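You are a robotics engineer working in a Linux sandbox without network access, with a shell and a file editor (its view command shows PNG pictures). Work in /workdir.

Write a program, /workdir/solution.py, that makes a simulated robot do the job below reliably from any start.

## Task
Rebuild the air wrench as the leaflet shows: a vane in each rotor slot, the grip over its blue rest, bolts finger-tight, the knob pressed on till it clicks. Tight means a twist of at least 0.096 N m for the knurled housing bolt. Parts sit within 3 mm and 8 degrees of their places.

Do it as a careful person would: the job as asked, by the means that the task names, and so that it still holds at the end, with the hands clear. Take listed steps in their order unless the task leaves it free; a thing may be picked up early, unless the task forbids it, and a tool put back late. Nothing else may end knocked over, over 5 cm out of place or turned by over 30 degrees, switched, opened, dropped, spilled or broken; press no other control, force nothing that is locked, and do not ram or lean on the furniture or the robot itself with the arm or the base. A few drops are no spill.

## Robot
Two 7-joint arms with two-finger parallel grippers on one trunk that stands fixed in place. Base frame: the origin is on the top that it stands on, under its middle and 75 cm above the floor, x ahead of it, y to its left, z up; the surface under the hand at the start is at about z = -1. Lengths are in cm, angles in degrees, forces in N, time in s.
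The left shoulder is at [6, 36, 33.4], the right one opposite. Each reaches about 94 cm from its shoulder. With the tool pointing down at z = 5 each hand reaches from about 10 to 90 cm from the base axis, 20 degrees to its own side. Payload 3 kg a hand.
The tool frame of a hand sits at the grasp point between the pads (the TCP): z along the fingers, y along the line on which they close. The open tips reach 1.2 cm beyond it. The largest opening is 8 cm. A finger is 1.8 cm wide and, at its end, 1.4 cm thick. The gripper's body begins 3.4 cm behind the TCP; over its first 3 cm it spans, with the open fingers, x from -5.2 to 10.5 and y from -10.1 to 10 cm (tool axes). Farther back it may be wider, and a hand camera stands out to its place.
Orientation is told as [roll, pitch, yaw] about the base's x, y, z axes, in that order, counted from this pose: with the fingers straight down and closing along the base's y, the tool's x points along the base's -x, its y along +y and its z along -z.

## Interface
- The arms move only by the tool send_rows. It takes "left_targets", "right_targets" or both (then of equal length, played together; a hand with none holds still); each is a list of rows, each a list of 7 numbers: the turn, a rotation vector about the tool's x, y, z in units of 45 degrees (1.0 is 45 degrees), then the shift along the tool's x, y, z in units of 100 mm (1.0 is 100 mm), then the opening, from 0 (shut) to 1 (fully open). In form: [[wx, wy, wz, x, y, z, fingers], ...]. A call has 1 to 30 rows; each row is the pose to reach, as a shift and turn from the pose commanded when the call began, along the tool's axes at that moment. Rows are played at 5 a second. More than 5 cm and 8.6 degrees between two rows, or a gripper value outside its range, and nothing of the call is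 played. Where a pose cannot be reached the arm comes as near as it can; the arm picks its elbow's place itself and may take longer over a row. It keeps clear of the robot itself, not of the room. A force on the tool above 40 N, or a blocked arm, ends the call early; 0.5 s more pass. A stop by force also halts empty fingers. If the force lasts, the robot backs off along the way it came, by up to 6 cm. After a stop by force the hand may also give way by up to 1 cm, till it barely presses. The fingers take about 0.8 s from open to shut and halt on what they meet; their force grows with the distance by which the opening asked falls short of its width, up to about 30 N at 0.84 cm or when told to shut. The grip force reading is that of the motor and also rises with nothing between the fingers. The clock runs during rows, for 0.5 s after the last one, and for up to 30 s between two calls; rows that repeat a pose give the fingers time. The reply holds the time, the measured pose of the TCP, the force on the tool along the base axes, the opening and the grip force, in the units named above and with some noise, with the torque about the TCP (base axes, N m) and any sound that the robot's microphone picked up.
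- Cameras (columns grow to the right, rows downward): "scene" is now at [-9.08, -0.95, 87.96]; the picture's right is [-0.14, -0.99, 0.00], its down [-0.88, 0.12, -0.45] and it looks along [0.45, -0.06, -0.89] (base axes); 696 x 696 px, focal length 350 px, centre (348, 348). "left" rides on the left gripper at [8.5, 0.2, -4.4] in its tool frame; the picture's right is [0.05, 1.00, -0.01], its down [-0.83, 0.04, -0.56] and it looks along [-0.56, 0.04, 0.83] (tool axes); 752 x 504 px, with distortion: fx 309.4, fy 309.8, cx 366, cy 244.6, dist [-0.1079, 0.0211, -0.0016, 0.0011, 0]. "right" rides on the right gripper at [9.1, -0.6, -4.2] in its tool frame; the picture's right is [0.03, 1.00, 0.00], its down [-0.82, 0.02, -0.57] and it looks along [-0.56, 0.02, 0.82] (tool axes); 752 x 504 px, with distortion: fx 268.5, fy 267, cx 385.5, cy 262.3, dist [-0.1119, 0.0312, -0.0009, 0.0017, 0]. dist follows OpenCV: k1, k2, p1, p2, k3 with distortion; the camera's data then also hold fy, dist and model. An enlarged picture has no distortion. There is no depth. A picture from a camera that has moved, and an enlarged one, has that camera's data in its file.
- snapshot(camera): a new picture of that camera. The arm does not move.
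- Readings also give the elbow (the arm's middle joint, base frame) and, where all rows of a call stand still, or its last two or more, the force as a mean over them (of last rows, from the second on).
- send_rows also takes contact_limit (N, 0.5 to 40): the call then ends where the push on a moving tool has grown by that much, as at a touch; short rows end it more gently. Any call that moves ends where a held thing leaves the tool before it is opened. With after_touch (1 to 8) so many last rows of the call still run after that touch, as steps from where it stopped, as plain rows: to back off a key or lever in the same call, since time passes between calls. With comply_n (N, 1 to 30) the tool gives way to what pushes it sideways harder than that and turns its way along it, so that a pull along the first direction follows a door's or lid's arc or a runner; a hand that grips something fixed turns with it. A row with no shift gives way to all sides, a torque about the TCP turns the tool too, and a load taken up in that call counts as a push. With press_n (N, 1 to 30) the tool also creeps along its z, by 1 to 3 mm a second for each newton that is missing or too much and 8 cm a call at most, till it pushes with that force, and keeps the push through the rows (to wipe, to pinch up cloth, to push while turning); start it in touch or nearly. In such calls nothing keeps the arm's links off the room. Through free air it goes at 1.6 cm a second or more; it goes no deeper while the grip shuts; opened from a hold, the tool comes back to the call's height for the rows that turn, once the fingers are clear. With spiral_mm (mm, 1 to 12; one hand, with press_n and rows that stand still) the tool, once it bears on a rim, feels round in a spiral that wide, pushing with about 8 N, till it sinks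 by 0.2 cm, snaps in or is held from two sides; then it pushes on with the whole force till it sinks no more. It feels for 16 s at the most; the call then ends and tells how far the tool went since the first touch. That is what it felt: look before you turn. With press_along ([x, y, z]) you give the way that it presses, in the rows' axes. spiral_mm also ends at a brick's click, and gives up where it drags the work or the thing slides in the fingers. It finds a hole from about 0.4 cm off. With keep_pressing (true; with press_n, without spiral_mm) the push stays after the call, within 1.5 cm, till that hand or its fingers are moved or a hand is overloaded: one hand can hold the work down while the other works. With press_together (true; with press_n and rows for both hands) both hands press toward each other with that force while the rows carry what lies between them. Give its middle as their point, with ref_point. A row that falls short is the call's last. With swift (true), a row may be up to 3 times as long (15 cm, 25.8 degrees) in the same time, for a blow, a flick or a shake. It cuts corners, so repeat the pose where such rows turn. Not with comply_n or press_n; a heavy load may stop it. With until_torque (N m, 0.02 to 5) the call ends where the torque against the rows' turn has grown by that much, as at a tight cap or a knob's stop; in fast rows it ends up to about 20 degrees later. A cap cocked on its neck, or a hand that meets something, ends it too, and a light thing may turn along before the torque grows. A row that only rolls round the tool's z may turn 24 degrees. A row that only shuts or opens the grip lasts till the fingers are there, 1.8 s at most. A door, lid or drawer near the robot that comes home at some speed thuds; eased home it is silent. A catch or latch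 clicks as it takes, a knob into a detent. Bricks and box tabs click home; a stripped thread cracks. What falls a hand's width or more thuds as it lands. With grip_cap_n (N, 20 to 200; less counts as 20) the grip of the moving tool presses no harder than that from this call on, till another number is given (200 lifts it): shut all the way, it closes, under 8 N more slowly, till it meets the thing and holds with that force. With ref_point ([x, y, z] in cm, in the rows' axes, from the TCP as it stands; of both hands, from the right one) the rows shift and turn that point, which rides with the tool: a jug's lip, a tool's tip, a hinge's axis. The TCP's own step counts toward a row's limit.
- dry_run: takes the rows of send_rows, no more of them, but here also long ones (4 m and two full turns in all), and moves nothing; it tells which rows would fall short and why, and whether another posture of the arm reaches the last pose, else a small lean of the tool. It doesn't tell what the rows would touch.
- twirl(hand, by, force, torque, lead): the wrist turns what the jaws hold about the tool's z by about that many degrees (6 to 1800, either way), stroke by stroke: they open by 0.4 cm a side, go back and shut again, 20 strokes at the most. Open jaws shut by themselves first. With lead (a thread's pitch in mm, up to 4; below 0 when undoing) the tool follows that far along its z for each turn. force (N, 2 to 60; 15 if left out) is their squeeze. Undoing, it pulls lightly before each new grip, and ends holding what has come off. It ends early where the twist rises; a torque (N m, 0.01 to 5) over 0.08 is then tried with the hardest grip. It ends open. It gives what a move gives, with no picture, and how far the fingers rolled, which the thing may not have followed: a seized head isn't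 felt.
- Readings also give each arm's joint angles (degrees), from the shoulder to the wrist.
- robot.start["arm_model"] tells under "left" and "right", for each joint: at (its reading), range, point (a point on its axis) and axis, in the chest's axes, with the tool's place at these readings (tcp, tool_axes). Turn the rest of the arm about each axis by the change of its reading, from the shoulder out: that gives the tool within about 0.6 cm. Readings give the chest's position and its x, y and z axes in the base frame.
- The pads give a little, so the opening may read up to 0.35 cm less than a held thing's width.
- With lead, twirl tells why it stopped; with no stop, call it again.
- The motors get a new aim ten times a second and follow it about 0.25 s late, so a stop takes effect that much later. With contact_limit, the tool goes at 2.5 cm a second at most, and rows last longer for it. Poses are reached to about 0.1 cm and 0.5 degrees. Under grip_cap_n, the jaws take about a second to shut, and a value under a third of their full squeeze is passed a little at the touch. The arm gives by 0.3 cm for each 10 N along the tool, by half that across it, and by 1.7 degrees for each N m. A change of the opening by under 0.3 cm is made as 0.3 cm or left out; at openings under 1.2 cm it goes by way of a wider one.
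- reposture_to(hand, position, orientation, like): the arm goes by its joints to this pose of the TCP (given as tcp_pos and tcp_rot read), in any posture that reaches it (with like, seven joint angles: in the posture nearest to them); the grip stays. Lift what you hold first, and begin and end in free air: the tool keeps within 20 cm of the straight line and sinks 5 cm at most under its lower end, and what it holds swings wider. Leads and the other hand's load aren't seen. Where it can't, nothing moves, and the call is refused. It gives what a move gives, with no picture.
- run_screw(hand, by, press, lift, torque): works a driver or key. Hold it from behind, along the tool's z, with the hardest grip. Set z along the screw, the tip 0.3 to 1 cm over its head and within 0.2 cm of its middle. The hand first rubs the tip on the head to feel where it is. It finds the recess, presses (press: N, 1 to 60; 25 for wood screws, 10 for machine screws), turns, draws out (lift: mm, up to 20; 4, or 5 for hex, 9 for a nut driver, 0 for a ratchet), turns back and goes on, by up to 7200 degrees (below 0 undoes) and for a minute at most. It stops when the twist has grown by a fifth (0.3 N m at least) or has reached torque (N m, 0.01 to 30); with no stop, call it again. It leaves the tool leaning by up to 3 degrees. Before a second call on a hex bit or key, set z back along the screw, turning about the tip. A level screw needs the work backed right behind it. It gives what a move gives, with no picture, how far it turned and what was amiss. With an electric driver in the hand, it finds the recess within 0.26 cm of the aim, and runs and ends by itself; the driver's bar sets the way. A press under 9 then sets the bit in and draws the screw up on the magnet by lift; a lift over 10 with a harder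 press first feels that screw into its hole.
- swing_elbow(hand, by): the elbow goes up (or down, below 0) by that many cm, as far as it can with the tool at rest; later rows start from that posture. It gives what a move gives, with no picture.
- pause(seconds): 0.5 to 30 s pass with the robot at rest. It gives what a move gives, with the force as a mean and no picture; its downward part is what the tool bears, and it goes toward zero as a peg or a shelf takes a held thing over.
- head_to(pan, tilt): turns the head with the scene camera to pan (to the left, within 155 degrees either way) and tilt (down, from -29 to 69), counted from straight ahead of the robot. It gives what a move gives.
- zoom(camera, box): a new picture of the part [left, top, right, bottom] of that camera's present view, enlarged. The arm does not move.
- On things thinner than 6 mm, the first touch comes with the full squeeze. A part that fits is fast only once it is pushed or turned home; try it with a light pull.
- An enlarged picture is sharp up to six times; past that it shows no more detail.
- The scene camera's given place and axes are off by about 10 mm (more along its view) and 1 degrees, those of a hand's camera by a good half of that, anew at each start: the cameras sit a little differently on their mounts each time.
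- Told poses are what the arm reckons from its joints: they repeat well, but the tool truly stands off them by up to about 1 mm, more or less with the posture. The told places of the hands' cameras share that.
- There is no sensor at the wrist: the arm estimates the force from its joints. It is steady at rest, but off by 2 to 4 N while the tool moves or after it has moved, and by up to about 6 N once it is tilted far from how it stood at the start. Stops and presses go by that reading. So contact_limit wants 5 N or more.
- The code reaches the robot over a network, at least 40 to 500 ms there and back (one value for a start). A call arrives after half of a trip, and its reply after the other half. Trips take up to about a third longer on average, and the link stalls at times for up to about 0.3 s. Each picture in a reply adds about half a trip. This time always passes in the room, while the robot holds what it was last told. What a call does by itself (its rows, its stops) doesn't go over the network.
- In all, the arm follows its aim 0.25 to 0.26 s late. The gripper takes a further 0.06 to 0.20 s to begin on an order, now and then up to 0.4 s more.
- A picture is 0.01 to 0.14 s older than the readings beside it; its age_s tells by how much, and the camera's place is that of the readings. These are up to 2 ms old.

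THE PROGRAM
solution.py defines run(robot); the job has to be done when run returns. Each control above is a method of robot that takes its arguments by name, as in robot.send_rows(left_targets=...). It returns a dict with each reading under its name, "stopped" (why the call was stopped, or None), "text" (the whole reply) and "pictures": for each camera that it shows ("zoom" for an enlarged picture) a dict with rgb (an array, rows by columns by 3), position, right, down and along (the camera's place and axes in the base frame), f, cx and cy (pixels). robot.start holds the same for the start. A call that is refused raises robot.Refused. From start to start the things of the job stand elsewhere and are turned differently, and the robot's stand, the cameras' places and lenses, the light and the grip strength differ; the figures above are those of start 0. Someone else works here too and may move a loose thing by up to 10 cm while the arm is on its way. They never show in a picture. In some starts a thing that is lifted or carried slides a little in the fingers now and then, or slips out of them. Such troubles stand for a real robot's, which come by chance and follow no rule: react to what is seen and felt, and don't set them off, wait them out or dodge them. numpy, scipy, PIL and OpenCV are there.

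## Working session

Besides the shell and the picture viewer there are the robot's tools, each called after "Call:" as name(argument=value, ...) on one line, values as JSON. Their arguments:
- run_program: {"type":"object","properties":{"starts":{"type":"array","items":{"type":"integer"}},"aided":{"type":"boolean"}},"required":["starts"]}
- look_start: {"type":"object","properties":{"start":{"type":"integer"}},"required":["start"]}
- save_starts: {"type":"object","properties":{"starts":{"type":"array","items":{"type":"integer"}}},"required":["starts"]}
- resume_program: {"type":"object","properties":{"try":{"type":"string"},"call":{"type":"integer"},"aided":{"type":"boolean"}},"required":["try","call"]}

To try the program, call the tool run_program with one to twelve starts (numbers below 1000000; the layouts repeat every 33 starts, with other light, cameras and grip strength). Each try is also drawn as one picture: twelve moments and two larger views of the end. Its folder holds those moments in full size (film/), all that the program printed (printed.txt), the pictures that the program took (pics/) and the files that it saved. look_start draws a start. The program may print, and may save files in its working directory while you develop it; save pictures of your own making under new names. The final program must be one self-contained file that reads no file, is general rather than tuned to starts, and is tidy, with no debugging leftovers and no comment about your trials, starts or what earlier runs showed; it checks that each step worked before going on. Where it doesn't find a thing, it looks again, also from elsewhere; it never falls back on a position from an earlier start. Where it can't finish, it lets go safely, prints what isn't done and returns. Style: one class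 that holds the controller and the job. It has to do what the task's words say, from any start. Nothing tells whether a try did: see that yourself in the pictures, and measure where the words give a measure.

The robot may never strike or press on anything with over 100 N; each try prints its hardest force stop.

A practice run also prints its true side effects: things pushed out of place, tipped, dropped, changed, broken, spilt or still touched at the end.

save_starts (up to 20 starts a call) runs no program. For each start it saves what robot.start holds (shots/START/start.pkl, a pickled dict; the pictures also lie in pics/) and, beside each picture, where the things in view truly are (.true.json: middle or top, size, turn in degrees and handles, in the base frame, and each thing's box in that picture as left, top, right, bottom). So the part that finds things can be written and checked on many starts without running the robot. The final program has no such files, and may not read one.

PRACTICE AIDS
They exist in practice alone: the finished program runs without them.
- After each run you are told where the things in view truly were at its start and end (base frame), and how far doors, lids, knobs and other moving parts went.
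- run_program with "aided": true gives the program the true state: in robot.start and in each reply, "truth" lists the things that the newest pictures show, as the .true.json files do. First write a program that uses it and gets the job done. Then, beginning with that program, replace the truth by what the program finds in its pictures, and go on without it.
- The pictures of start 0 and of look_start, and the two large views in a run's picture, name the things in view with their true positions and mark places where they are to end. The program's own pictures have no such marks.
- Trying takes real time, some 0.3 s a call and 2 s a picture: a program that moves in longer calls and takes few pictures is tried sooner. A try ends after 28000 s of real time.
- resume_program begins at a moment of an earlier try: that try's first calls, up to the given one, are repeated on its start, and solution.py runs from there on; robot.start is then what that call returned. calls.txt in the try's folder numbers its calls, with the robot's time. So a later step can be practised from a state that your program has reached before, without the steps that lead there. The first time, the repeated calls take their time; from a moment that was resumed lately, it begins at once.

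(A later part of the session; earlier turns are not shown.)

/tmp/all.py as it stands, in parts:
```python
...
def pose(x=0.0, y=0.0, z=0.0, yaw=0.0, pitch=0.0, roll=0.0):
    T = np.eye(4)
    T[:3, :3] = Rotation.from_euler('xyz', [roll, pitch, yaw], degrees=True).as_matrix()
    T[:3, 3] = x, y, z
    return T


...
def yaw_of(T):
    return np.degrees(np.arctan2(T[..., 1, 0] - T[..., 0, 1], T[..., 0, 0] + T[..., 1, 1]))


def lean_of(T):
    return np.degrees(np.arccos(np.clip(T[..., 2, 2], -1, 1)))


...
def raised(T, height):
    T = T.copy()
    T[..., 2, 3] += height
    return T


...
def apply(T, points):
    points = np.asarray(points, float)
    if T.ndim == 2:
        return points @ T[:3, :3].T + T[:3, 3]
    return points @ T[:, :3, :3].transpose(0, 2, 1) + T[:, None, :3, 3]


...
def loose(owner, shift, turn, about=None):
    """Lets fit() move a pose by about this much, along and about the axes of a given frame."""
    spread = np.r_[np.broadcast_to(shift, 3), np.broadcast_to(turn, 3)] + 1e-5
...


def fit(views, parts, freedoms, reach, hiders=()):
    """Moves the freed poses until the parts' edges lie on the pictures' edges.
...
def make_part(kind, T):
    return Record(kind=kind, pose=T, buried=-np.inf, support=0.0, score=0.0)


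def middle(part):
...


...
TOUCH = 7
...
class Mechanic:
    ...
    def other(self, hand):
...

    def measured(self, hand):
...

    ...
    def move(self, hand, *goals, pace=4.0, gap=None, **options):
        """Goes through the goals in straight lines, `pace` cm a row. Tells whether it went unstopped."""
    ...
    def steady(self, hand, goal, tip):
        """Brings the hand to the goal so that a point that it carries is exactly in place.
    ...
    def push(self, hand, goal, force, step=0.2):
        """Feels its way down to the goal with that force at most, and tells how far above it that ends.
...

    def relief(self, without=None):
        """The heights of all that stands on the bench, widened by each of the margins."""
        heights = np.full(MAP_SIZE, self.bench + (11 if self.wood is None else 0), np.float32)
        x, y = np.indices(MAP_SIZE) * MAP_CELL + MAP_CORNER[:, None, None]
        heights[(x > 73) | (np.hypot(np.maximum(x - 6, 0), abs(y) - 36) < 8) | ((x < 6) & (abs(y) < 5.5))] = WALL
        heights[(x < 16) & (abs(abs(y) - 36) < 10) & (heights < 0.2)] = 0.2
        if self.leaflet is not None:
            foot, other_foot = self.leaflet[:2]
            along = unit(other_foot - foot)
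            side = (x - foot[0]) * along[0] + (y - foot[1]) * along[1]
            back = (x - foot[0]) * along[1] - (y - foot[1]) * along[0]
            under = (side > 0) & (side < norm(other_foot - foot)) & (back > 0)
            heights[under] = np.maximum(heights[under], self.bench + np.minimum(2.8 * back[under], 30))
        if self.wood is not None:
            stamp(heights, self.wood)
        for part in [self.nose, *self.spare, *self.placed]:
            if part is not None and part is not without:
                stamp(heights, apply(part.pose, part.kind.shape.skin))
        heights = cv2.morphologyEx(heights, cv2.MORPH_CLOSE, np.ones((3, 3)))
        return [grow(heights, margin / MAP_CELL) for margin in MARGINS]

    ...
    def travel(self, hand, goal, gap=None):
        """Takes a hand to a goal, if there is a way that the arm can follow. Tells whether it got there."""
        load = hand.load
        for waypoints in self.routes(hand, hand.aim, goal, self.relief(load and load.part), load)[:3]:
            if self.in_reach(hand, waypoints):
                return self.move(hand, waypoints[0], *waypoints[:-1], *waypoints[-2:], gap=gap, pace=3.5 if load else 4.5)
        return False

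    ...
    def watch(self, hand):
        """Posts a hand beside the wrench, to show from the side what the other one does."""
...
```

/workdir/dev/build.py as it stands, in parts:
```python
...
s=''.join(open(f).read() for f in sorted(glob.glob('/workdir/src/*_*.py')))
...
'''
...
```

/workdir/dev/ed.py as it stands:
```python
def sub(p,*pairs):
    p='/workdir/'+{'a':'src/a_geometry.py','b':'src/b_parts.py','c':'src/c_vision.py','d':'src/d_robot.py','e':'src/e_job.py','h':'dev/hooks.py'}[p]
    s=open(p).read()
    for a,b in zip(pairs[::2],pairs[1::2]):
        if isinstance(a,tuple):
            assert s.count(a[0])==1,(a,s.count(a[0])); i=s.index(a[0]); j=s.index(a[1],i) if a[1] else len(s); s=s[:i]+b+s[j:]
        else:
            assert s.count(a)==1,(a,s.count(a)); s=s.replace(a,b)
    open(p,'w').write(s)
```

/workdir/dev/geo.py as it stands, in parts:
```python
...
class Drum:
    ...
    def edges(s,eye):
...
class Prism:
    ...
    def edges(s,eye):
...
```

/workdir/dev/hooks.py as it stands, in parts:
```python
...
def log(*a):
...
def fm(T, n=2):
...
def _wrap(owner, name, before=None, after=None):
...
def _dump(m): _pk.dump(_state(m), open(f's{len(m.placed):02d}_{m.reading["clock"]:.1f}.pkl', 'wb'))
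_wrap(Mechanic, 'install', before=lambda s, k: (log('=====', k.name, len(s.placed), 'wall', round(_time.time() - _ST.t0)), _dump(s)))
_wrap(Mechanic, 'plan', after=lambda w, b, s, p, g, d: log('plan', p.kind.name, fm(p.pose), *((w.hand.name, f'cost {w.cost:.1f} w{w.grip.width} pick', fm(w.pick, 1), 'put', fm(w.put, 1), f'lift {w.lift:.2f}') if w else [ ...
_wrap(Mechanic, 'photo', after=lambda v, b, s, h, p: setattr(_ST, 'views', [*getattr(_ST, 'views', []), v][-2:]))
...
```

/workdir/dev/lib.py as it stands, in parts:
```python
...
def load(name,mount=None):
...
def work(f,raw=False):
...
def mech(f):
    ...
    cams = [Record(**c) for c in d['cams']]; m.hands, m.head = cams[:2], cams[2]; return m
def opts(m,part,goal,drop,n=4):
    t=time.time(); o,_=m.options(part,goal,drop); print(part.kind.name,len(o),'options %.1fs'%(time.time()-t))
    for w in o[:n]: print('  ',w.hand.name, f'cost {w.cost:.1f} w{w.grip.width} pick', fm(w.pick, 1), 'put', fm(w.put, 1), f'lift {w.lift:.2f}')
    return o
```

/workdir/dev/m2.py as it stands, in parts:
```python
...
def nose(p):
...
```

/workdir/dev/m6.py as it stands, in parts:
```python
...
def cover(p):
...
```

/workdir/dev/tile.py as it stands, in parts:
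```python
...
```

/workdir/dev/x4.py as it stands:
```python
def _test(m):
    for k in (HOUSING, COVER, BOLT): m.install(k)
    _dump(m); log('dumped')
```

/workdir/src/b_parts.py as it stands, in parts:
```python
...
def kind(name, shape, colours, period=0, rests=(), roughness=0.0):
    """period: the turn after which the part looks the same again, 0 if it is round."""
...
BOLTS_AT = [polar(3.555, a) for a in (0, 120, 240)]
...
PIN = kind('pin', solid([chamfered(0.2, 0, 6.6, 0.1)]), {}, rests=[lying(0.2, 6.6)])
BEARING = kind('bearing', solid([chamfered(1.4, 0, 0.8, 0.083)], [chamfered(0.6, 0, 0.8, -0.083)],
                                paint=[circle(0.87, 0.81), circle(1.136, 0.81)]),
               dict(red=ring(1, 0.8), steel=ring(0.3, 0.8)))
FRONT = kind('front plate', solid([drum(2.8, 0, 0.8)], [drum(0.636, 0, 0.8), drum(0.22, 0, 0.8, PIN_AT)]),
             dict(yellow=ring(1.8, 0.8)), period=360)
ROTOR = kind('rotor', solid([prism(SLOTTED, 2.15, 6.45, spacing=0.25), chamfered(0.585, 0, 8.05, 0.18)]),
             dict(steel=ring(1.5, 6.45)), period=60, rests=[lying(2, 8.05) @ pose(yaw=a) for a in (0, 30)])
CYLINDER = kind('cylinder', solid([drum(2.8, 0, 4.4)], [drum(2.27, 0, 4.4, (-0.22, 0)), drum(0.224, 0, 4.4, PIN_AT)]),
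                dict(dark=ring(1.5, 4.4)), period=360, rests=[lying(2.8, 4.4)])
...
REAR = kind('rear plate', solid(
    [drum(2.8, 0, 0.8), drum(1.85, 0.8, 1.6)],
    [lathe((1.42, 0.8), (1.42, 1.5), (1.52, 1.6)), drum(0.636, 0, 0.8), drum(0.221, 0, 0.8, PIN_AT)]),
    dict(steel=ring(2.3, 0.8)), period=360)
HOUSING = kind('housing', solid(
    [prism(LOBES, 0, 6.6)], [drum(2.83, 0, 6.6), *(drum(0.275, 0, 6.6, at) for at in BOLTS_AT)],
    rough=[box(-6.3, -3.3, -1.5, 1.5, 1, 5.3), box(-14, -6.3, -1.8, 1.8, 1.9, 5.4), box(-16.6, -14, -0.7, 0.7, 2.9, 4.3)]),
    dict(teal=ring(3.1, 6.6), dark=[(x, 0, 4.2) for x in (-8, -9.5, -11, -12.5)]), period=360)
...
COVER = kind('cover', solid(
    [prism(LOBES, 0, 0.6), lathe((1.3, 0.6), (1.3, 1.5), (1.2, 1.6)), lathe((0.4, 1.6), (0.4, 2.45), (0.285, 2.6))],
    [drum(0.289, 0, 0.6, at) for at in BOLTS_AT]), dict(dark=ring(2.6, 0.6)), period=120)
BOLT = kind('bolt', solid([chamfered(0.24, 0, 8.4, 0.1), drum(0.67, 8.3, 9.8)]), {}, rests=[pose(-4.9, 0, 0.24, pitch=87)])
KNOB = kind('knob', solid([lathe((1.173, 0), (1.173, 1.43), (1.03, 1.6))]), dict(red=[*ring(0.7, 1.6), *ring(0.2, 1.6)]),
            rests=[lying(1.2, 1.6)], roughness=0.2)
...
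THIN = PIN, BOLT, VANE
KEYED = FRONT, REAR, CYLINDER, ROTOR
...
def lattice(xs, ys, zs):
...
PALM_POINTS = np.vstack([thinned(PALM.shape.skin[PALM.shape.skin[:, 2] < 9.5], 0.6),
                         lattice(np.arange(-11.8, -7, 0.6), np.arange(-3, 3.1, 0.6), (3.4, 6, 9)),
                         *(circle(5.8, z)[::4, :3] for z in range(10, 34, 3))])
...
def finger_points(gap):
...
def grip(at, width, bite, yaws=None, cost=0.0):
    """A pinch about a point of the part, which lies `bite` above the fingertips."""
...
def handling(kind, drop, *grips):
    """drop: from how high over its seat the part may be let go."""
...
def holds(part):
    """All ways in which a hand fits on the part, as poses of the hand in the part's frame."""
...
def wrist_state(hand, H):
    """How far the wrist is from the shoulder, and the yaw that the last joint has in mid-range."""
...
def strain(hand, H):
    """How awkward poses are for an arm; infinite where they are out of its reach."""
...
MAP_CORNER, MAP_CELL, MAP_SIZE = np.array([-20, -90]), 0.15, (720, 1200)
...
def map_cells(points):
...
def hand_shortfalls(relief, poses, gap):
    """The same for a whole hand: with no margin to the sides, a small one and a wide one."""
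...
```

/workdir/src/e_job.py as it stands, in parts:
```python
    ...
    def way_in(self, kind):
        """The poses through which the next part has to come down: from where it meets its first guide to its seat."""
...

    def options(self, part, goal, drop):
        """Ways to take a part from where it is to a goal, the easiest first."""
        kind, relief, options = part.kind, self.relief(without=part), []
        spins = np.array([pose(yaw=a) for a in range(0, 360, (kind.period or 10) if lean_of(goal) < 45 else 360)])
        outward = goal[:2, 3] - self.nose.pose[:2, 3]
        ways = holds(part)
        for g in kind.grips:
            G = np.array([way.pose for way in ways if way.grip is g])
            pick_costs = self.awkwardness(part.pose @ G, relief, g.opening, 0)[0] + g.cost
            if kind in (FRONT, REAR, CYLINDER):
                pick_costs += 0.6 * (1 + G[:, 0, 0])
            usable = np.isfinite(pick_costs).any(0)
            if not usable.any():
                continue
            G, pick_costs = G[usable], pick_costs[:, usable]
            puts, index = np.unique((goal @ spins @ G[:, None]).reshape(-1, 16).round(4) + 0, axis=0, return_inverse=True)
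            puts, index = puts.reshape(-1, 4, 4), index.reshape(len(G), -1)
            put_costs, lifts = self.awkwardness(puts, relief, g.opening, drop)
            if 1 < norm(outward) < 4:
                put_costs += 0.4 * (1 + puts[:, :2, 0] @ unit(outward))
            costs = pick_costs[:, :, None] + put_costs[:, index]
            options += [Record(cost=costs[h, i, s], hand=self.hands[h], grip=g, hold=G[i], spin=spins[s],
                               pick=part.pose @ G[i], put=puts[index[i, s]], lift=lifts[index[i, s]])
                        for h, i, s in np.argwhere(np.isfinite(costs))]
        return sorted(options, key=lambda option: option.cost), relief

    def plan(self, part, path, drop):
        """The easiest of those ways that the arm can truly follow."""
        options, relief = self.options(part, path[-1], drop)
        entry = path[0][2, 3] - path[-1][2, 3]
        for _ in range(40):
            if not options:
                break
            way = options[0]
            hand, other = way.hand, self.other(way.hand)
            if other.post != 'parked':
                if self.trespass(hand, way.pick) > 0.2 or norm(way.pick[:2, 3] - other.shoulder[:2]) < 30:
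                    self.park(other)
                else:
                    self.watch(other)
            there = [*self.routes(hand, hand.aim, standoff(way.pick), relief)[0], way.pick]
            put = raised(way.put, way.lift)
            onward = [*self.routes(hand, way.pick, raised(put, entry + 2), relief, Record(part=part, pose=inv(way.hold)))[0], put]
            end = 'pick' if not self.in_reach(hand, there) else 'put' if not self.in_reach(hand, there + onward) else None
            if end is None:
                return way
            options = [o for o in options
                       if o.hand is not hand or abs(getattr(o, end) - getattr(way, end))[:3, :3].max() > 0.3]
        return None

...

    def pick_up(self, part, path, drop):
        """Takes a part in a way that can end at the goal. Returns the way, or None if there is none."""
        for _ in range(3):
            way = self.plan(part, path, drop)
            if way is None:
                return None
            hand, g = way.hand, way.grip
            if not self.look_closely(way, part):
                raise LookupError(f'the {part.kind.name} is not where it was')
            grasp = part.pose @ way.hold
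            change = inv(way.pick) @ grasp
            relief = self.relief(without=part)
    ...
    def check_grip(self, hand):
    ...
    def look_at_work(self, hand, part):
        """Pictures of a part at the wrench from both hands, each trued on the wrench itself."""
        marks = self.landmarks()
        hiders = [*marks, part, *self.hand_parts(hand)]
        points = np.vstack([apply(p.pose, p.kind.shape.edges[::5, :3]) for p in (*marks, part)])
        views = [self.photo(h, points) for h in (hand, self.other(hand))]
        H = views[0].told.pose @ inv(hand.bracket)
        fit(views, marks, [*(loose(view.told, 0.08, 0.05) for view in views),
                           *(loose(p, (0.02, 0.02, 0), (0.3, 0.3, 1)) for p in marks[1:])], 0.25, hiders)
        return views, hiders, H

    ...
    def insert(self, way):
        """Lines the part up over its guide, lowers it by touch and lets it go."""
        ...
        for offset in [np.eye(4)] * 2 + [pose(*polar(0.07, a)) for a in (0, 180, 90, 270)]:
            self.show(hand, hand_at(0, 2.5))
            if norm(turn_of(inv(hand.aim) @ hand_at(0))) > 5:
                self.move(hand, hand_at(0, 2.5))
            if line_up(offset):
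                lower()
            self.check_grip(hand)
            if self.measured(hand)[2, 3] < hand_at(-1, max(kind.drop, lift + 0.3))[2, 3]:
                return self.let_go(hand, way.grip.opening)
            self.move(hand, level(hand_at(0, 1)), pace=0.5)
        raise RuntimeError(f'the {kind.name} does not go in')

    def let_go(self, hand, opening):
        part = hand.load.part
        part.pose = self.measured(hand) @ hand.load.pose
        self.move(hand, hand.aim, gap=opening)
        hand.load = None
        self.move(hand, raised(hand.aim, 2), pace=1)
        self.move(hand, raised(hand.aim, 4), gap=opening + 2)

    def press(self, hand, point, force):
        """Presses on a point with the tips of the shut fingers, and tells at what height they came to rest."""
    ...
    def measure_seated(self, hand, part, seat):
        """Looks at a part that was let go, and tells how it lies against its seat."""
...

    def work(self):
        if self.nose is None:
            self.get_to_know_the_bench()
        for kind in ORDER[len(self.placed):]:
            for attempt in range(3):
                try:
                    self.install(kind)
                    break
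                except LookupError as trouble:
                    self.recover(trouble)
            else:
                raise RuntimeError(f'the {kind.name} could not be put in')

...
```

```bash
cd /workdir/dev; cat t6.py; python3 - <<'E'
from lib import *
for r,fs in (('019',['0368','0395','0412','0447','0465','0495','0519','0562']),('020',['0615','0668']),('021',['0743','0796']),('022',['0822','0850','0883','0969'])):
  for f in fs:
    vs,hs,H=work(f'../runs/{r}_start3/w{f}.pkl'); N=inv(hs[0].pose)
    print(f,*[f'{h.kind.name[:3]}{apply(N@h.pose,(0,0,h.kind.height))[:2].round(2)} {yaw_of(N@h.pose):.1f}' for h in hs if h.kind in (PIN,FRONT,ROTOR,CYLINDER,REAR)])
E
cd ../runs/022_start3; python3 ../../dev/tile.py 1 1 1 o0850_loadhousing.jpg o0870_loadhousing.jpg
```

```text
from lib import *
for f in sorted(glob.glob(f'../runs/{sys.argv[1]}/w*.pkl'))[int(sys.argv[2]):int(sys.argv[3])]:
    d=pickle.load(open(f,'rb')); hs=[unp(p) for p in d['hiders']]; N=inv(hs[0].pose)
    print(f[-9:-4],' '.join(f"{p.kind.name[:3]}{apply(N@p.pose,(0,0,0)).round(2)}{apply(N@p.pose,(0,0,p.kind.height))[:2].round(2)}{yaw_of(N@p.pose):.1f}/{p.support:.2f}" for p in hs[1:-4] if p.kind.name[:3] in sys.argv[4:]))
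0368 pin[2.33 0.03] 50.0 fro[-0.04 -0.01] -0.4 rot[-0.03  0.04] 91.8 cyl[-0.04 -0.01] -0.0
0395 pin[2.32 0.04] 50.0 fro[-0.05 -0.01] -0.4 rot[-0.03  0.04] 93.1 cyl[-0.05 -0.01] -0.0
0412 pin[ 2.33 -0.  ] 50.0 fro[-0.04 -0.01] -0.4 rot[-0.02  0.02] 92.2 cyl[-0.05 -0.01] -0.1
0447 pin[2.36 0.02] 50.0 fro[-0.02 -0.01] -0.4 rot[-0.02  0.04] 90.8 cyl[-0.03  0.02] -0.1
0465 pin[2.38 0.01] 50.0 fro[-0.03  0.01] -0.4 rot[-0.05  0.04] 90.7 cyl[-0.04  0.02] -0.4
0495 pin[ 2.37 -0.03] 50.0 fro[-0.03  0.05] -0.4 rot[-0.06  0.01] 88.9 cyl[ 0.  -0.2] 0.9
0519 pin[ 2.35 -0.03] 50.0 fro[-0.02  0.05] -0.4 rot[-0.06  0.  ] 89.0 cyl[-0.  -0.2] 0.4
0562 pin[ 2.38 -0.02] 50.0 fro[-0.01  0.03] -0.4 rot[-0.06  0.  ] 89.1 cyl[ 0.01 -0.21] -0.2
0615 pin[2.43 0.02] 50.0 fro[-0.04  0.05] -0.4 rot[-0.04  0.  ] 90.2 cyl[ 0.01 -0.19] -0.4
0668 pin[ 2.44 -0.04] 50.0 fro[-0.03  0.02] -0.4 rot[-0.05  0.03] 90.6 cyl[ 0.02 -0.2 ] 0.9
0743 pin[ 2.4  -0.05] 50.0 fro[-0.01  0.02] -0.4 rot[-0.05  0.04] 90.3 cyl[ 0.   -0.18] 3.6 rea[-0.05  0.02] -1.3
0796 fro[-0.01  0.02] -0.4 rot[-0.05  0.04] 90.3 cyl[-0.   -0.16] 3.6 rea[-0.05  0.01] -1.3
0822 fro[-0.01  0.02] -0.3 rot[-0.03  0.03] 90.3 cyl[ 0.02 -0.17] 3.6 rea[-0.04  0.01] -1.3
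0850 fro[0.01 0.02] -0.2 rot[-0.03  0.03] 90.3 cyl[ 0.02 -0.16] 4.0 rea[-0.01 -0.02] -1.4
0883 fro[0.02 0.01] -0.1 rot[-0.02  0.02] 90.3 cyl[ 0.03 -0.16] 4.3 rea[-0.   -0.02] -1.8
0969 fro[0.04 0.01] 0.3 rot[0.02 0.03] 90.3 cyl[ 0.03 -0.18] 4.9 rea[ 0.   -0.03] -1.7
```

View /workdir/pics/t.png

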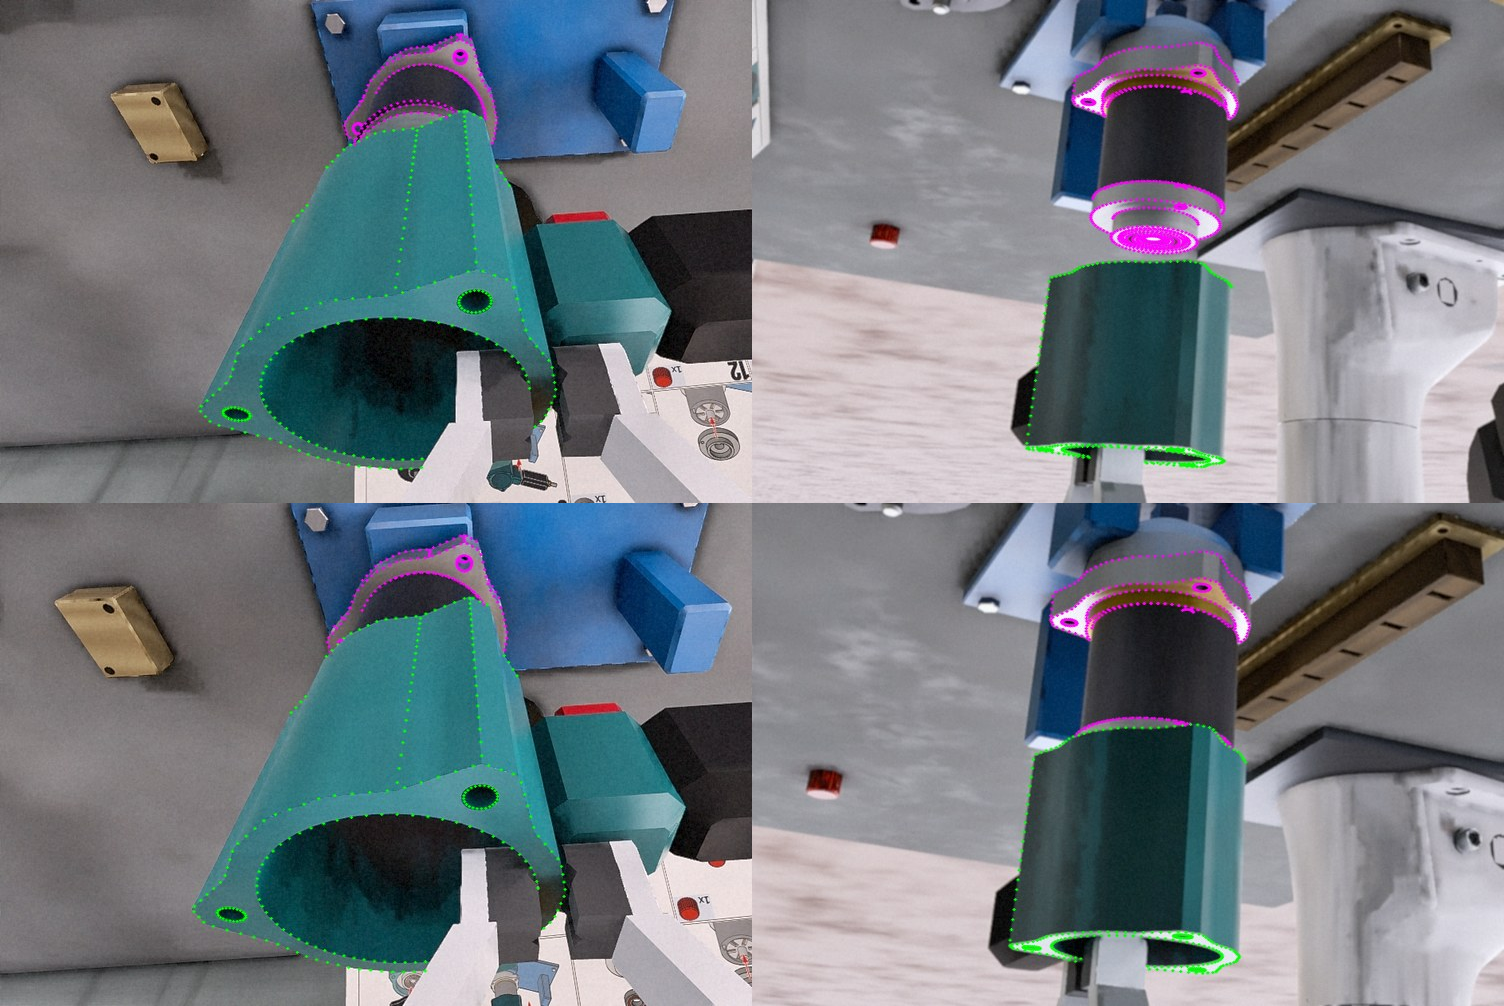

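```bash
cd /workdir/dev; python3 - <<'E'
from ed import sub
sub('e',"    def install(self, kind):\n","""    def square_up(self):
        \"\"\"Pinches the cylinder and the rear plate into line, so that the housing can pass over them.\"\"\"
        cylinder, rear = (next(p for p in self.placed if p.kind is kind) for kind in (CYLINDER, REAR))
        for _ in range(3):
            if norm((apply(cylinder.pose, (0, 0, 4.4)) - rear.pose[:3, 3])[:2]) < 0.06:
                return
            pinches = [(hand, self.nose.pose @ pose(z=5.1, yaw=yaw)) for hand in self.hands for yaw in (0, 180)]
            hand, H = min(pinches, key=lambda pinch: strain(*pinch) + (pinch[0].post is not None))
            self.watch(self.other(hand))
            if self.travel(hand, raised(H, 5), gap=7.2) and self.move(hand, H, pace=0.5, contact_limit=TOUCH):
                self.steady(hand, H, H[:3, 3])
                self.move(hand, hand.aim, gap=0)
            self.move(hand, hand.aim, gap=7.2)
            self.move(hand, raised(hand.aim, 7), pace=1)
            views, hiders, _ = self.look_at_work(hand, rear)
            fit(views, [cylinder], [loose(cylinder, (0.3, 0.3, 0), 0)], 0.4, hiders)

    def install(self, kind):
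        if kind is HOUSING:
            self.square_up()
""")
sub('h',"#MORE","""_wrap(Mechanic, 'square_up', after=lambda r, b, s: log('squared', *[p.kind.name[:3] + fm(inv(s.nose.pose) @ p.pose) for p in s.placed if p.kind in KEYED]))
#MORE""")
E
python3 build.py x4.py ../runs/021_start3/s13*.pkl
```

```text
1554 lines
```

Call:
resume_program(try="021_start3", call=796)

```text
start 3: the program ran to its end; ended at 1228 s after 69 calls; force stops 0; side effects: none; picture: runs/023_start3/film.png
truly, at the start (base frame, cm): motor bearing middle [29.0, 23.2, -0.4], turned -46.0 degrees; brass front plate middle [28.6, 36.6, -0.4], turned 57.0 degrees; slotted rotor middle [27.6, -1.1, 3.3], turned -30.0 degrees; dark motor cylinder middle [41.3, 24.5, 1.4], turned 147.0 degrees; silver rear plate middle [46.2, -14.3, 0.0], turned 74.0 degrees; motor bearing middle [10.2, 15.5, -0.4], turned -30.0 degrees; teal wrench housing middle [31.7, -24.3, 2.0], turned 93.0 degrees; black back cover middle [44.7, 8.9, 0.5], turned 72.0 degrees; knurled housing bolt middle [22.2, -17.4, 4.1], turned -93.0 degrees; knurled housing bolt middle [22.0, -21.4, 4.1], turned -93.0 degrees; knurled housing bolt middle [21.8, -25.4, 4.1], turned -93.0 degrees; red power knob middle [42.1, 53.9, 0.0], turned -165.0 degrees; leaflet middle [61.9, 16.2, 12.1], turned -88.0 degrees
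truly, at the end (base frame, cm): brass front plate middle [34.2, 5.7, 5.4], turned -93.0 degrees; slotted rotor middle [34.1, 5.7, 7.7], turned -32.0 degrees; dark motor cylinder middle [34.1, 5.7, 8.0], turned -90.0 degrees; silver rear plate middle [34.1, 5.7, 11.0], turned -91.0 degrees; motor bearing middle [34.1, 5.7, 11.4], turned -1.0 degrees; teal wrench housing middle [34.4, 11.9, 8.8], turned -93.0 degrees; black back cover middle [44.7, 8.9, 0.5], turned 72.0 degrees; knurled housing bolt middle [22.2, -17.4, 4.1], turned -93.0 degrees; knurled housing bolt middle [22.0, -21.4, 4.1], turned -93.0 degrees; knurled housing bolt middle [21.8, -25.4, 4.1], turned -93.0 degrees; red power knob middle [42.1, 53.9, 0.0], turned -165.0 degrees; leaflet middle [61.9, 16.2, 12.1], turned -88.0 degrees
EXC
```

```bash
cd /workdir; dev/lg 023_start3 260
```

```text
[797 1121s] ===== housing 13 wall 1
[806 1135s] squared fro(-0.04,0.02,-0.30|y-0.4 l0.2) rot(-0.05,0.00,-1.61|y90.3 l0.2) cyl(0.03,-0.16,0.49|y3.5 l1.2) rea(0.02,-0.05,4.90|y1.3 l0.1)
[811 1144s] plan housing (31.63,-17.64,-0.53|y92.7 l9.2) left cost 3.7 w0.72 pick (31.8,-21.7,5.6|y-177.3 l9.2) put (34.3,8.7,12.1|y-2.9 l0.0) lift 0.96
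[818 1161s] close True (31.40,-17.58,-0.14|y92.4 l9.8) chg (0.13,0.23,0.37|0.8,-0.5,-0.4) sup 0.59
[820 1164s] still True (-0.05,0.03,0.01|0.0,-0.0,0.0) sup 0.60
[831 1186s] show ok (0.10,-0.08,-0.01|-0.3,-0.4,-0.4) sup 0.49
[837 1194s] load ok (-0.01,-0.01,-0.02|-0.0,0.0,-0.0) sup 0.59
[842 1202s]   push 4N left 0.06: 6.00/-1 5.45/0 xy [ 0.06 -0.11] F [ 2. -0. -4.]
[844 1202s] load ok (-0.01,0.02,0.02|0.0,-0.0,0.1) sup 0.60
[848 1210s]   push 7N left -0.07: 5.18/1 4.43/-1 xy [ 0.08 -0.11] F [ 1.  0. -4.]
[860 1223s]   push 7N left -0.01: 4.15/-0 0.95/-0 xy [ 0.08 -0.03] F [ 0.  1. -5.]
[860 1223s] let go at (0.08,-0.03,0.95|y-0.3 l0.1) F [0.2, 0.3, -4.6]
[865 1227s] SEATED housing (0.09,-0.05,0.33|0.2,-1.6,-0.0) in nose (0.09,-0.05,0.33|y-0.0 l1.6) sup 0.58
[865 1227s] ===== cover 14 wall 223
[865 1227s] plan cover (44.60,8.52,-0.72|y72.6 l0.1) NONE
RuntimeError: no way to take the cover

[865 1227s] END wall 223 cpu 13
```

```bash
cd /workdir/dev; cat >> lib.py <<'E'
def mapim(m,part=None,H=None,gap=4):
    r=m.relief(part)[0]; im=cv2.applyColorMap(np.clip((r-m.bench)*16,0,255).astype('u1'),cv2.COLORMAP_JET)
    if part is not None: im[map_cells(apply(part.pose,part.kind.shape.edges[:,:3]))]=255
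    if H is not None: im[map_cells(apply(H,np.vstack([PALM_POINTS[PALM_POINTS[:,2]<11],finger_points(gap)])))]=(255,0,255)
    return im[::-1,::-1][90:600,180:1020]
E
python3 - <<'E'
from lib import *
m=mech('../runs/023_start3/s14*'); p=[p for p in m.spare if p.kind is COVER][0]
print(m.leaflet.round(1))
W=holds(p); G=p.pose@np.array([w.pose for w in W]); s=hand_shortfalls(m.relief(p),G,3.5)
for i in np.argsort(s[0])[:8]: print(W[i].tilt,fm(G[i]),s[:,i].round(2))
cv2.imwrite('/workdir/pics/t.png',mapim(m,p,G[np.argmin(s[0])]))
E
```

```text
[[52.9 -5.8 -0.7]
 [51.4 37.4 -0.7]
 [63.7 -5.4 29.3]
 [62.2 37.8 29.3]
 [75.4 -5.  -0.7]
 [73.9 38.2 -0.7]]
10 (44.47,8.56,1.27|y162.7 l10.0) [3.41 7.05 8.7 ]
10 (44.72,8.43,1.27|y-37.4 l10.0) [4.73 5.15 5.89]
10 (44.73,8.45,1.27|y-27.4 l10.0) [4.77 6.9  7.22]
0 (44.61,8.52,1.28|y142.6 l0.1) [4.95 6.65 8.91]
10 (44.48,8.58,1.27|y152.6 l10.0) [5.45 6.41 7.92]
10 (44.49,8.44,1.27|y-147.4 l9.9) [6.   8.41 8.74]
-10 (44.69,8.63,1.27|y-127.4 l10.1) [6.06 6.49 8.53]
0 (44.61,8.52,1.28|y-137.4 l0.1) [6.08 6.4  8.71]
```

View /workdir/pics/t.png

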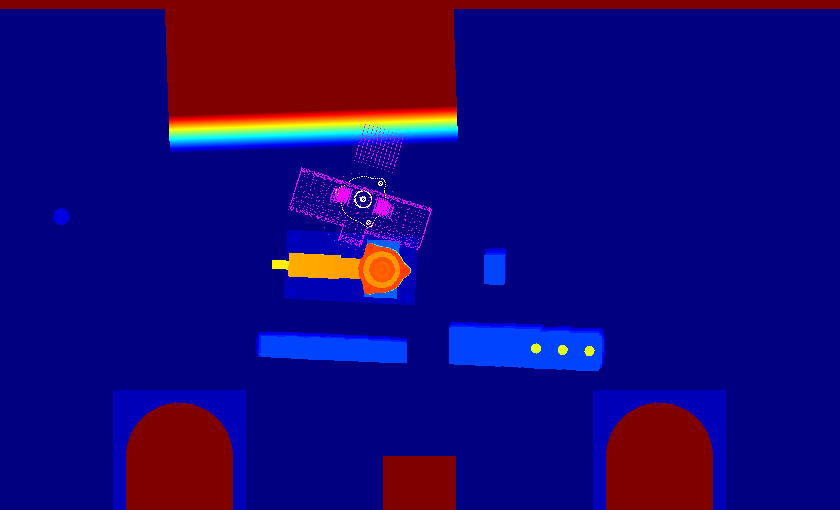

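```bash
cd /workdir/dev
python3 - <<'E'
from ed import sub
sub('b',"if g.bite < 0.35 and abs(tilt) < 60","if g.bite < 0.42 and abs(tilt) < 60",
"handling(COVER, 0.1, grip((0, 0, 1.2), 2.6, 0.4))","handling(COVER, 0.1, grip((0, 0, 1.25), 2.6, 0.38), grip((0, 0, 2.2), 0.8, 0.35, cost=1.5))")
E
python3 - <<'E'
from lib import *
m=mech('../runs/023_start3/s14*'); p=[p for p in m.spare if p.kind is COVER][0]
W=holds(p); G=p.pose@np.array([w.pose for w in W]); s=hand_shortfalls(m.relief(p),G,3.5)
for i in np.argsort(s[0])[:8]: print(W[i].tilt,W[i].grip.width,fm(G[i]),s[:,i].round(2))
opts(m,p,m.way_in(COVER)[-1],.1)
E
```

```text
20 0.8 (44.54,8.57,2.41|y-37.4 l20.0) [1.94 2.46 4.86]
20 0.8 (44.55,8.58,2.41|y-47.4 l19.9) [1.99 4.57 6.93]
20 0.8 (44.53,8.56,2.41|y-27.4 l20.0) [1.99 4.73 5.05]
10 0.8 (44.82,8.41,2.39|y152.6 l10.0) [2.51 4.63 6.46]
20 2.6 (44.53,8.58,1.44|y-37.4 l20.0) [2.92 3.43 5.83]
20 2.6 (44.54,8.59,1.44|y-47.4 l19.9) [2.97 5.55 7.91]
20 2.6 (44.52,8.56,1.44|y-27.4 l20.0) [2.97 5.71 6.02]
30 0.8 (44.67,8.56,2.42|y32.6 l30.1) [3.09 4.46 6.28]
cover 0 options 0.4s
```

```bash
cd /workdir/dev; python3 - <<'E'
from ed import sub
sub('b',"lattice(np.arange(-11.8, -7, 0.6), np.arange(-3, 3.1, 0.6), (3.4, 6, 9)),","*(lattice(np.arange(x, -7, 0.6), np.arange(-3, 3.1, 0.6), z) for x, z in ((-11, 3.4), (-11.8, 6), (-11.8, 9))),")
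sub('d',"def relief(self, without=None):","def relief(self, without=(), coming=()):",
"""        for part in [self.nose, *self.spare, *self.placed]:
            if part is not None and part is not without:
""","""        for part in [self.nose, *self.spare, *self.placed, *coming]:
            if part is not None and all(part is not gone for gone in without):
""",
"self.relief(load and load.part)","self.relief([load and load.part])")
sub('e',
("    def options(self","        outward = goal"),'''    def options(self, part, goal, relief):
        """Ways to take a part from where it is to its seat or to a place on the bench, the easiest first."""
        kind, options = part.kind, []
        if norm(goal[:2, 3] - self.nose.pose[:2, 3]) < 5:
            drop, period = kind.drop, kind.period or 10
        else:
            drop, period = 0.1, 360 if kind is HOUSING or lean_of(goal) > 45 else 20
        spins = np.array([pose(yaw=a) for a in range(0, 360, period)])
''',
"key=lambda option: option.cost), relief","key=lambda option: option.cost)",
"def plan(self, part, path, drop):","def plan(self, part, path):",
"        options, relief = self.options(part, path[-1], drop)\n","        relief = self.relief([part])\n        options = self.options(part, path[-1], relief)\n",
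"def pick_up(self, part, path, drop):","def pick_up(self, part, path):",
"self.plan(part, path, drop)","self.plan(part, path)",
"self.relief(without=part)","self.relief([part])",
"loose(p, (0.02, 0.02, 0), (0.3, 0.3, 1)) for p in marks[1:]","loose(p, (0.02, 0.02, 0), (0.3, 0.3, 1) if p.kind in (*THIN, ROTOR) else (0, 0, 0.3)) for p in marks[1:]",
("    def install(self, kind):","    def work(self)"),'''    def roomy_spots(self, part):
        """Places on the bench with room for a hand all round, the best first."""
        taken = self.relief([part], [make_part(HOUSING, self.nose.pose)])[0] > self.bench + 0.2
        room = cv2.distanceTransform((~taken).astype(np.uint8), cv2.DIST_L2, 5) * MAP_CELL
        spots = lattice(np.arange(24, 59, 2.0), np.arange(-46, 47, 2.0), self.bench)
        reach = np.array([norm((spots - hand.shoulder)[:, :2], axis=1) for hand in self.hands])
        costs = abs(reach - np.clip(reach, 38, 58)) / 3 + norm(spots - middle(part), axis=1) / 15
        costs += np.maximum(13 - room[map_cells(spots)], 0) + 99 * (room[map_cells(spots)] < (11 if part.kind is HOUSING else 6))
        best = []
        for _ in range(3):
            best.append(spots[costs.min(0).argmin()])
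            costs[costs.min(1).argmin()] += 4
            costs += 50 * (norm(spots - best[-1], axis=1) < 12)
        return best

    def set_aside(self, part, seat):
        """Moves a part to a spot from where it is easy to take to its seat. Tells whether there was a way."""
        relief = self.relief([part], [make_part(HOUSING, self.nose.pose)] if part.kind in (COVER, BOLT, KNOB) else [])
        centre = apply(part.pose, part.kind.shape.skin.mean(0)) * (1, 1, 0)
        yaws = range(0, 360, 45 if part.kind is HOUSING or lean_of(part.pose) > 45 else 360)
        for spot in self.roomy_spots(part):
            goals = [pose(*spot[:2], yaw=a) @ pose(*-centre) @ part.pose for a in yaws]
            if len(goals) > 1:
                goals.sort(key=lambda T: min([99] + [o.cost for o in self.options(make_part(part.kind, T), seat, relief)[:1]]))
            for goal in goals[:3]:
                way = self.pick_up(part, [goal])
                if way:
                    self.set_down(way.hand, goal @ way.spin @ inv(way.hand.load.pose))
                    return True
        return False

    def set_down(self, hand, H):
        if not self.travel(hand, raised(H, 3)):
            raise LookupError(f'the {hand.load.part.kind.name} could not be set down')
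        self.check_grip(hand)
        self.push(hand, raised(H, -0.6), 4, 0.3)
        self.let_go(hand)

    def install(self, kind):
        if kind is HOUSING:
            self.square_up()
        path = self.way_in(kind)
        parts = sorted((p for p in self.spare if p.kind is kind), key=lambda p: norm(middle(p) - path[0][:3, 3]))
        for part in parts:
            way = self.pick_up(part, path)
            if way:
                break
        else:
            raise RuntimeError(f'no way to take the {kind.name}')
        self.insert(way)
        if kind in (BEARING, PIN, KNOB):
            self.press(way.hand, apply(part.pose, (0, 0, kind.height)), 25)
        self.measure_seated(way.hand, part, self.way_in(kind)[-1])
        if kind is HOUSING:
            self.press(way.hand, apply(part.pose, (3.3, 0, kind.height)), 25)
            self.measure_seated(way.hand, part, self.way_in(kind)[-1])
        self.spare = [p for p in self.spare if p is not part]
        self.placed.append(part)

''',
"return self.let_go(hand, way.grip.opening)","return self.let_go(hand)",
"""    def let_go(self, hand, opening):
        part = hand.load.part
""","""    def let_go(self, hand):
        part, opening = hand.load.part, hand.load.grip.opening
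""")
sub('h',"lambda w, b, s, p, g, d:","lambda w, b, s, p, g:")
s=open('lib.py').read().replace("def opts(m,part,goal,drop,n=4)","def opts(m,part,goal,n=4,relief=None)").replace("o,_=m.options(part,goal,drop)","o=m.options(part,goal,relief or m.relief([part]))").replace("m.relief(part)","m.relief([part])"); open('lib.py','w').write(s)
E
cat > x4.py <<'E'
def _test(m):
    log('aside', m.set_aside([p for p in m.spare if p.kind is COVER][0], None))
    for k in (HOUSING, COVER, BOLT): m.install(k)
    _dump(m); log('dumped')
E
python3 - <<'E'
from lib import *
m=mech('../runs/021_start3/s13*'); p=[p for p in m.spare if p.kind is COVER][0]
for s in m.roomy_spots(p): print(s); opts(m,p,pose(*s),2)
E
python3 build.py x4.py ../runs/021_start3/s13*.pkl
```

```text
[ 50.         -18.          -0.71246032]
cover 447 options 0.4s
   right cost 2.0 w2.6 pick (44.4,8.7,1.4|y-37.4 l10.0) put (49.9,-18.2,1.4|y70.0 l10.0) lift 0.00
   right cost 2.0 w2.6 pick (44.4,8.7,1.4|y-37.4 l10.0) put (49.8,-18.2,1.4|y50.0 l10.0) lift 0.00
[38.         36.         -0.71246032]
cover 237 options 0.4s
   left cost 1.1 w2.6 pick (44.4,8.7,1.4|y-37.4 l10.0) put (37.8,36.0,1.4|y-10.0 l10.0) lift 0.00
   left cost 1.1 w2.6 pick (44.8,8.7,1.4|y-127.4 l9.9) put (37.7,36.0,1.4|y0.0 l10.0) lift 0.00
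[ 48.         -30.          -0.71246032]
cover 337 options 0.4s
   right cost 2.0 w2.6 pick (44.4,8.7,1.4|y-37.4 l10.0) put (47.8,-30.2,1.4|y50.0 l10.0) lift 0.00
   right cost 2.0 w2.6 pick (44.4,8.7,1.4|y-37.4 l10.0) put (47.9,-30.2,1.4|y70.0 l10.0) lift 0.00
1601 lines
```

Call:
resume_program(try="021_start3", call=796)

```text
start 3: the program ran to its end; ended at 1499 s after 284 calls; force stops 0; side effects: none; picture: runs/024_start3/film.png
truly, at the start (base frame, cm): motor bearing middle [29.0, 23.2, -0.4], turned -46.0 degrees; brass front plate middle [28.6, 36.6, -0.4], turned 57.0 degrees; slotted rotor middle [27.6, -1.1, 3.3], turned -30.0 degrees; dark motor cylinder middle [41.3, 24.5, 1.4], turned 147.0 degrees; silver rear plate middle [46.2, -14.3, 0.0], turned 74.0 degrees; motor bearing middle [10.2, 15.5, -0.4], turned -30.0 degrees; teal wrench housing middle [31.7, -24.3, 2.0], turned 93.0 degrees; black back cover middle [44.7, 8.9, 0.5], turned 72.0 degrees; knurled housing bolt middle [22.2, -17.4, 4.1], turned -93.0 degrees; knurled housing bolt middle [22.0, -21.4, 4.1], turned -93.0 degrees; knurled housing bolt middle [21.8, -25.4, 4.1], turned -93.0 degrees; red power knob middle [42.1, 53.9, 0.0], turned -165.0 degrees; leaflet middle [61.9, 16.2, 12.1], turned -88.0 degrees
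truly, at the end (base frame, cm): brass front plate middle [34.2, 5.7, 5.4], turned -93.0 degrees; dark motor cylinder middle [34.1, 5.7, 8.0], turned -91.0 degrees; silver rear plate middle [34.2, 5.7, 11.0], turned -92.0 degrees; motor bearing middle [34.2, 5.7, 11.4], turned -1.0 degrees; teal wrench housing middle [34.4, 11.9, 8.6], turned -92.0 degrees; black back cover middle [33.8, 5.9, 13.2], turned 147.0 degrees; knurled housing bolt middle [34.0, 2.1, 9.9], turned -55.0 degrees; knurled housing bolt middle [22.0, -21.4, 4.1], turned -93.0 degrees; knurled housing bolt middle [21.8, -25.4, 4.1], turned -93.0 degrees; red power knob middle [42.1, 53.9, 0.0], turned -165.0 degrees; leaflet middle [61.9, 16.2, 12.1], turned -88.0 degrees
```

```bash
cd /workdir; dev/lg $(ls runs | tail -1) 260
```

```text
[799 1121s] plan cover (44.60,8.52,-0.72|y72.6 l0.1) right cost 2.0 w2.6 pick (44.4,8.7,1.4|y-37.4 l10.0) put (49.9,-18.2,1.4|y62.6 l10.1) lift 0.00
[806 1132s] close True (44.57,8.48,-0.86|y72.5 l0.3) chg (-0.05,0.03,-0.14|0.3,0.0,-0.2) sup 0.50
[808 1135s] still True (-0.03,-0.04,0.00|-0.0,-0.0,-0.0) sup 0.48
[826 1160s]   push 4N left 0.49: -3.44/-1 -6.19/5 -6.19/-0 xy [22.85 17.12] F [-0.  1.  6.]
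[826 1160s] let go at (22.85,17.12,-6.19|y-94.4 l0.3) F [1.4, 2.3, 2.0]
[829 1165s] aside True
[829 1165s] ===== housing 13 wall 40
[838 1179s] squared fro(-0.04,0.02,-0.30|y-0.4 l0.3) rot(-0.04,0.01,-1.61|y90.3 l0.3) cyl(0.06,-0.09,0.49|y3.6 l1.0) rea(0.03,-0.02,4.90|y-1.3 l0.1)
[843 1189s] plan housing (31.63,-17.64,-0.53|y92.7 l9.2) left cost 3.8 w0.72 pick (31.8,-21.7,5.6|y-177.3 l9.2) put (34.3,8.7,12.1|y-2.9 l0.0) lift 0.95
[850 1203s] close True (31.42,-17.58,-0.12|y92.5 l9.7) chg (0.14,0.20,0.39|0.7,-0.5,-0.3) sup 0.65
[852 1205s] still True (-0.05,-0.01,0.01|0.0,0.0,-0.0) sup 0.66
[863 1227s] show ok (0.09,-0.09,-0.01|-0.2,-0.3,-0.8) sup 0.50
[870 1237s] load ok (-0.03,0.01,-0.02|0.0,0.1,0.0) sup 0.60
[875 1245s]   push 4N left 0.03: 6.04/0 5.42/-0 xy [ 0.04 -0.03] F [ 1.  1. -5.]
[877 1245s] load ok (0.00,-0.00,0.01|0.0,-0.0,0.0) sup 0.61
[883 1254s]   push 7N left 0.15: 5.13/-0 4.65/3 4.65/7 4.65/10 4.65/0 xy [ 0.07 -0.06] F [-4.  1.  9.]
[885 1257s]   push 7N left 3.70: 4.64/8 4.64/0 xy [ 0.07 -0.07] F [-3.  2.  6.]
[890 1262s] show ok (0.05,-0.00,0.02|-0.0,-0.3,-0.1) sup 0.49
[895 1269s] load ok (-0.02,-0.00,-0.03|0.0,0.1,0.0) sup 0.62
[901 1276s] load ok (0.02,0.01,-0.00|-0.0,-0.0,0.1) sup 0.57
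[907 1286s]   push 4N left -0.03: 6.02/-1 5.37/0 xy [ 0.11 -0.01] F [ 1.  0. -5.]
[909 1286s] load ok (-0.02,-0.02,-0.01|0.0,0.0,-0.0) sup 0.60
[914 1294s]   push 7N left 0.12: 5.10/1 4.62/4 4.62/7 4.58/-1 xy [0.11 0.01] F [-0.  0. -4.]
[927 1308s]   push 7N left -0.03: 4.31/-0 0.93/1 xy [ 0.11 -0.06] F [-1.  0. -5.]
[927 1308s] let go at (0.11,-0.06,0.93|y0.0 l0.1) F [0.7, 0.0, -3.3]
[932 1312s] SEATED housing (0.10,-0.01,0.33|0.1,-1.7,0.2) in nose (0.10,-0.01,0.33|y0.2 l1.7) sup 0.58
[943 1327s]   push 25N left 1.06: 7.25/-0 6.58/8 6.58/14 6.58/20 6.58/27 6.59/0 xy [ 3.19 -0.04] F [-1.  2. 32.]
[946 1328s] SEATED housing (-0.00,0.03,0.01|0.0,-0.2,1.1) in nose (-0.00,0.03,0.01|y1.1 l0.2) sup 0.61
[946 1328s] ===== cover 14 wall 369
[951 1338s] plan cover (50.03,-18.01,-0.83|y172.7 l0.3) right cost 0.0 w2.6 pick (50.0,-18.0,1.2|y92.7 l0.3) put (34.1,5.7,14.0|y68.2 l0.0) lift 0.00
[957 1348s] close True (49.97,-17.98,-0.79|y172.6 l0.3) chg (0.06,-0.02,0.04|0.3,-0.4,-0.2) sup 0.51
[959 1351s] still True (0.00,0.00,-0.00|-0.0,0.0,-0.0) sup 0.54
[966 1360s] show ok (-0.01,0.03,0.07|-0.2,0.3,-0.2) sup 0.58
[970 1365s] load ok (0.01,0.01,-0.01|-0.0,-0.0,-0.0) sup 0.56
[974 1372s]   push 4N left 0.03: 6.99/0 6.63/1 xy [-0.05  0.04] F [-0.  2. -3.]
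[974 1372s] let go at (-0.05,0.04,6.63|y-118.7 l0.3) F [0.7, 1.2, 2.1]
[979 1376s] SEATED cover (0.01,-0.01,0.01|-0.0,-0.5,0.0) in nose (-0.02,0.03,6.61|y1.3 l0.5) sup 0.54
[979 1376s] ===== bolt 15 wall 420
[981 1376s] plan bolt (22.03,-17.31,-0.86|y0.3 l1.4) right cost 1.7 w1.38 pick (22.4,-17.3,8.9|y50.5 l20.3) put (33.9,2.3,14.8|y87.1 l20.0) lift 0.00
[987 1386s] close True (21.86,-17.45,-0.82|y0.5 l2.1) chg (-0.17,-0.14,0.03|-0.6,0.9,0.2) sup 0.29
[989 1388s] still True (-0.01,0.00,-0.00|-0.0,0.0,-0.0) sup 0.25
[997 1401s] show SLID (0.20,0.11,-0.09|0.4,-0.7,-0.0) sup 0.45
[1003 1409s] load ok (-0.02,0.01,-0.01|0.1,0.1,-0.0) sup 0.44
[1008 1415s] load ok (-0.01,0.03,-0.01|0.1,0.0,-0.0) sup 0.44
[1014 1423s]   push 4N left -0.02: 7.44/-0 6.78/1 xy [3.5  0.06] F [-1.  2. -0.]
[1016 1423s] load ok (0.00,-0.01,-0.00|-0.0,-0.0,-0.0) sup 0.44
[1024 1434s]   push 7N left 3.98: 6.49/1 4.98/8 4.97/-0 xy [3.55 0.09] F [-1.  0.  8.]
[1029 1440s] show ok (-0.07,-0.04,0.11|0.1,0.4,-0.1) sup 0.50
[1034 1447s] load ok (-0.02,0.05,0.01|0.2,0.1,-0.0) sup 0.46
[1042 1456s] load ok (0.01,0.00,0.00|0.0,-0.0,-0.0) sup 0.47
[1048 1464s]   push 4N left -0.01: 7.48/0 6.79/0 xy [3.52 0.01] F [-4.  2. -2.]
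[1050 1464s] load ok (0.01,-0.01,0.01|-0.0,-0.0,-0.0) sup 0.43
[1070 1489s]   push 7N left 0.02: 6.43/-1 1.02/1 xy [3.64 0.1 ] F [-2.  1. -2.]
[1075 1494s]   push 7N left 0.04: 0.71/1 -0.26/2 xy [3.64 0.1 ] F [2. 0. 0.]
[1075 1494s] let go at (3.64,0.10,-0.26|y130.3 l0.3) F [0.2, 0.1, -1.3]
[1080 1498s] SEATED bolt (-0.23,-0.16,-0.02|-0.9,1.5,-0.1) in nose (3.32,-0.16,-0.32|y-0.1 l1.8) sup 0.32
[1080 1498s] dumped
[1080 1498s] END wall 582 cpu 43
```

```bash
cd /workdir/dev; cat > x5.py <<'E'
def _test(m):
    bolt = m.placed[-1]; hand = m.hands[0]; cover = m.placed[-2]
    H = pose(*apply(cover.pose, (*BOLTS_AT[0], 0))[:2], m.nose.pose[2, 3] + 8.32 + 1.2)
    H = H @ pose(yaw=wrist_state(hand, H)[1])
    def look():
        m.move(hand, raised(hand.aim, 4), gap=3); m.move(hand, raised(H, 4))
        bolt.pose = pose(*H[:2, 3], bolt.pose[2, 3]); bolt.buried = m.nose.pose[2, 3] + 7.2
        m.measure_seated(hand, bolt, pose(*H[:2, 3], m.nose.pose[2, 3] - 1.1))
    m.travel(hand, raised(H, 4), gap=2.4)
    for by in (720, 1080, 1800):
        m.move(hand, H, pace=0.5, gap=2.4, contact_limit=7); m.steady(hand, H, H[:3, 3])
        m.reading = m.robot.twirl(hand=hand.name, by=by, force=15, torque=0.14, lead=0.05)
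        log(m.reading['text'][:1500])
        hand.aim = m.measured(hand); log(fm(inv(m.nose.pose) @ hand.aim), fm(inv(m.nose.pose) @ H))
        look()
E
python3 build.py x5.py ../runs/024_start3/s16*.pkl
```

```text
1612 lines
```

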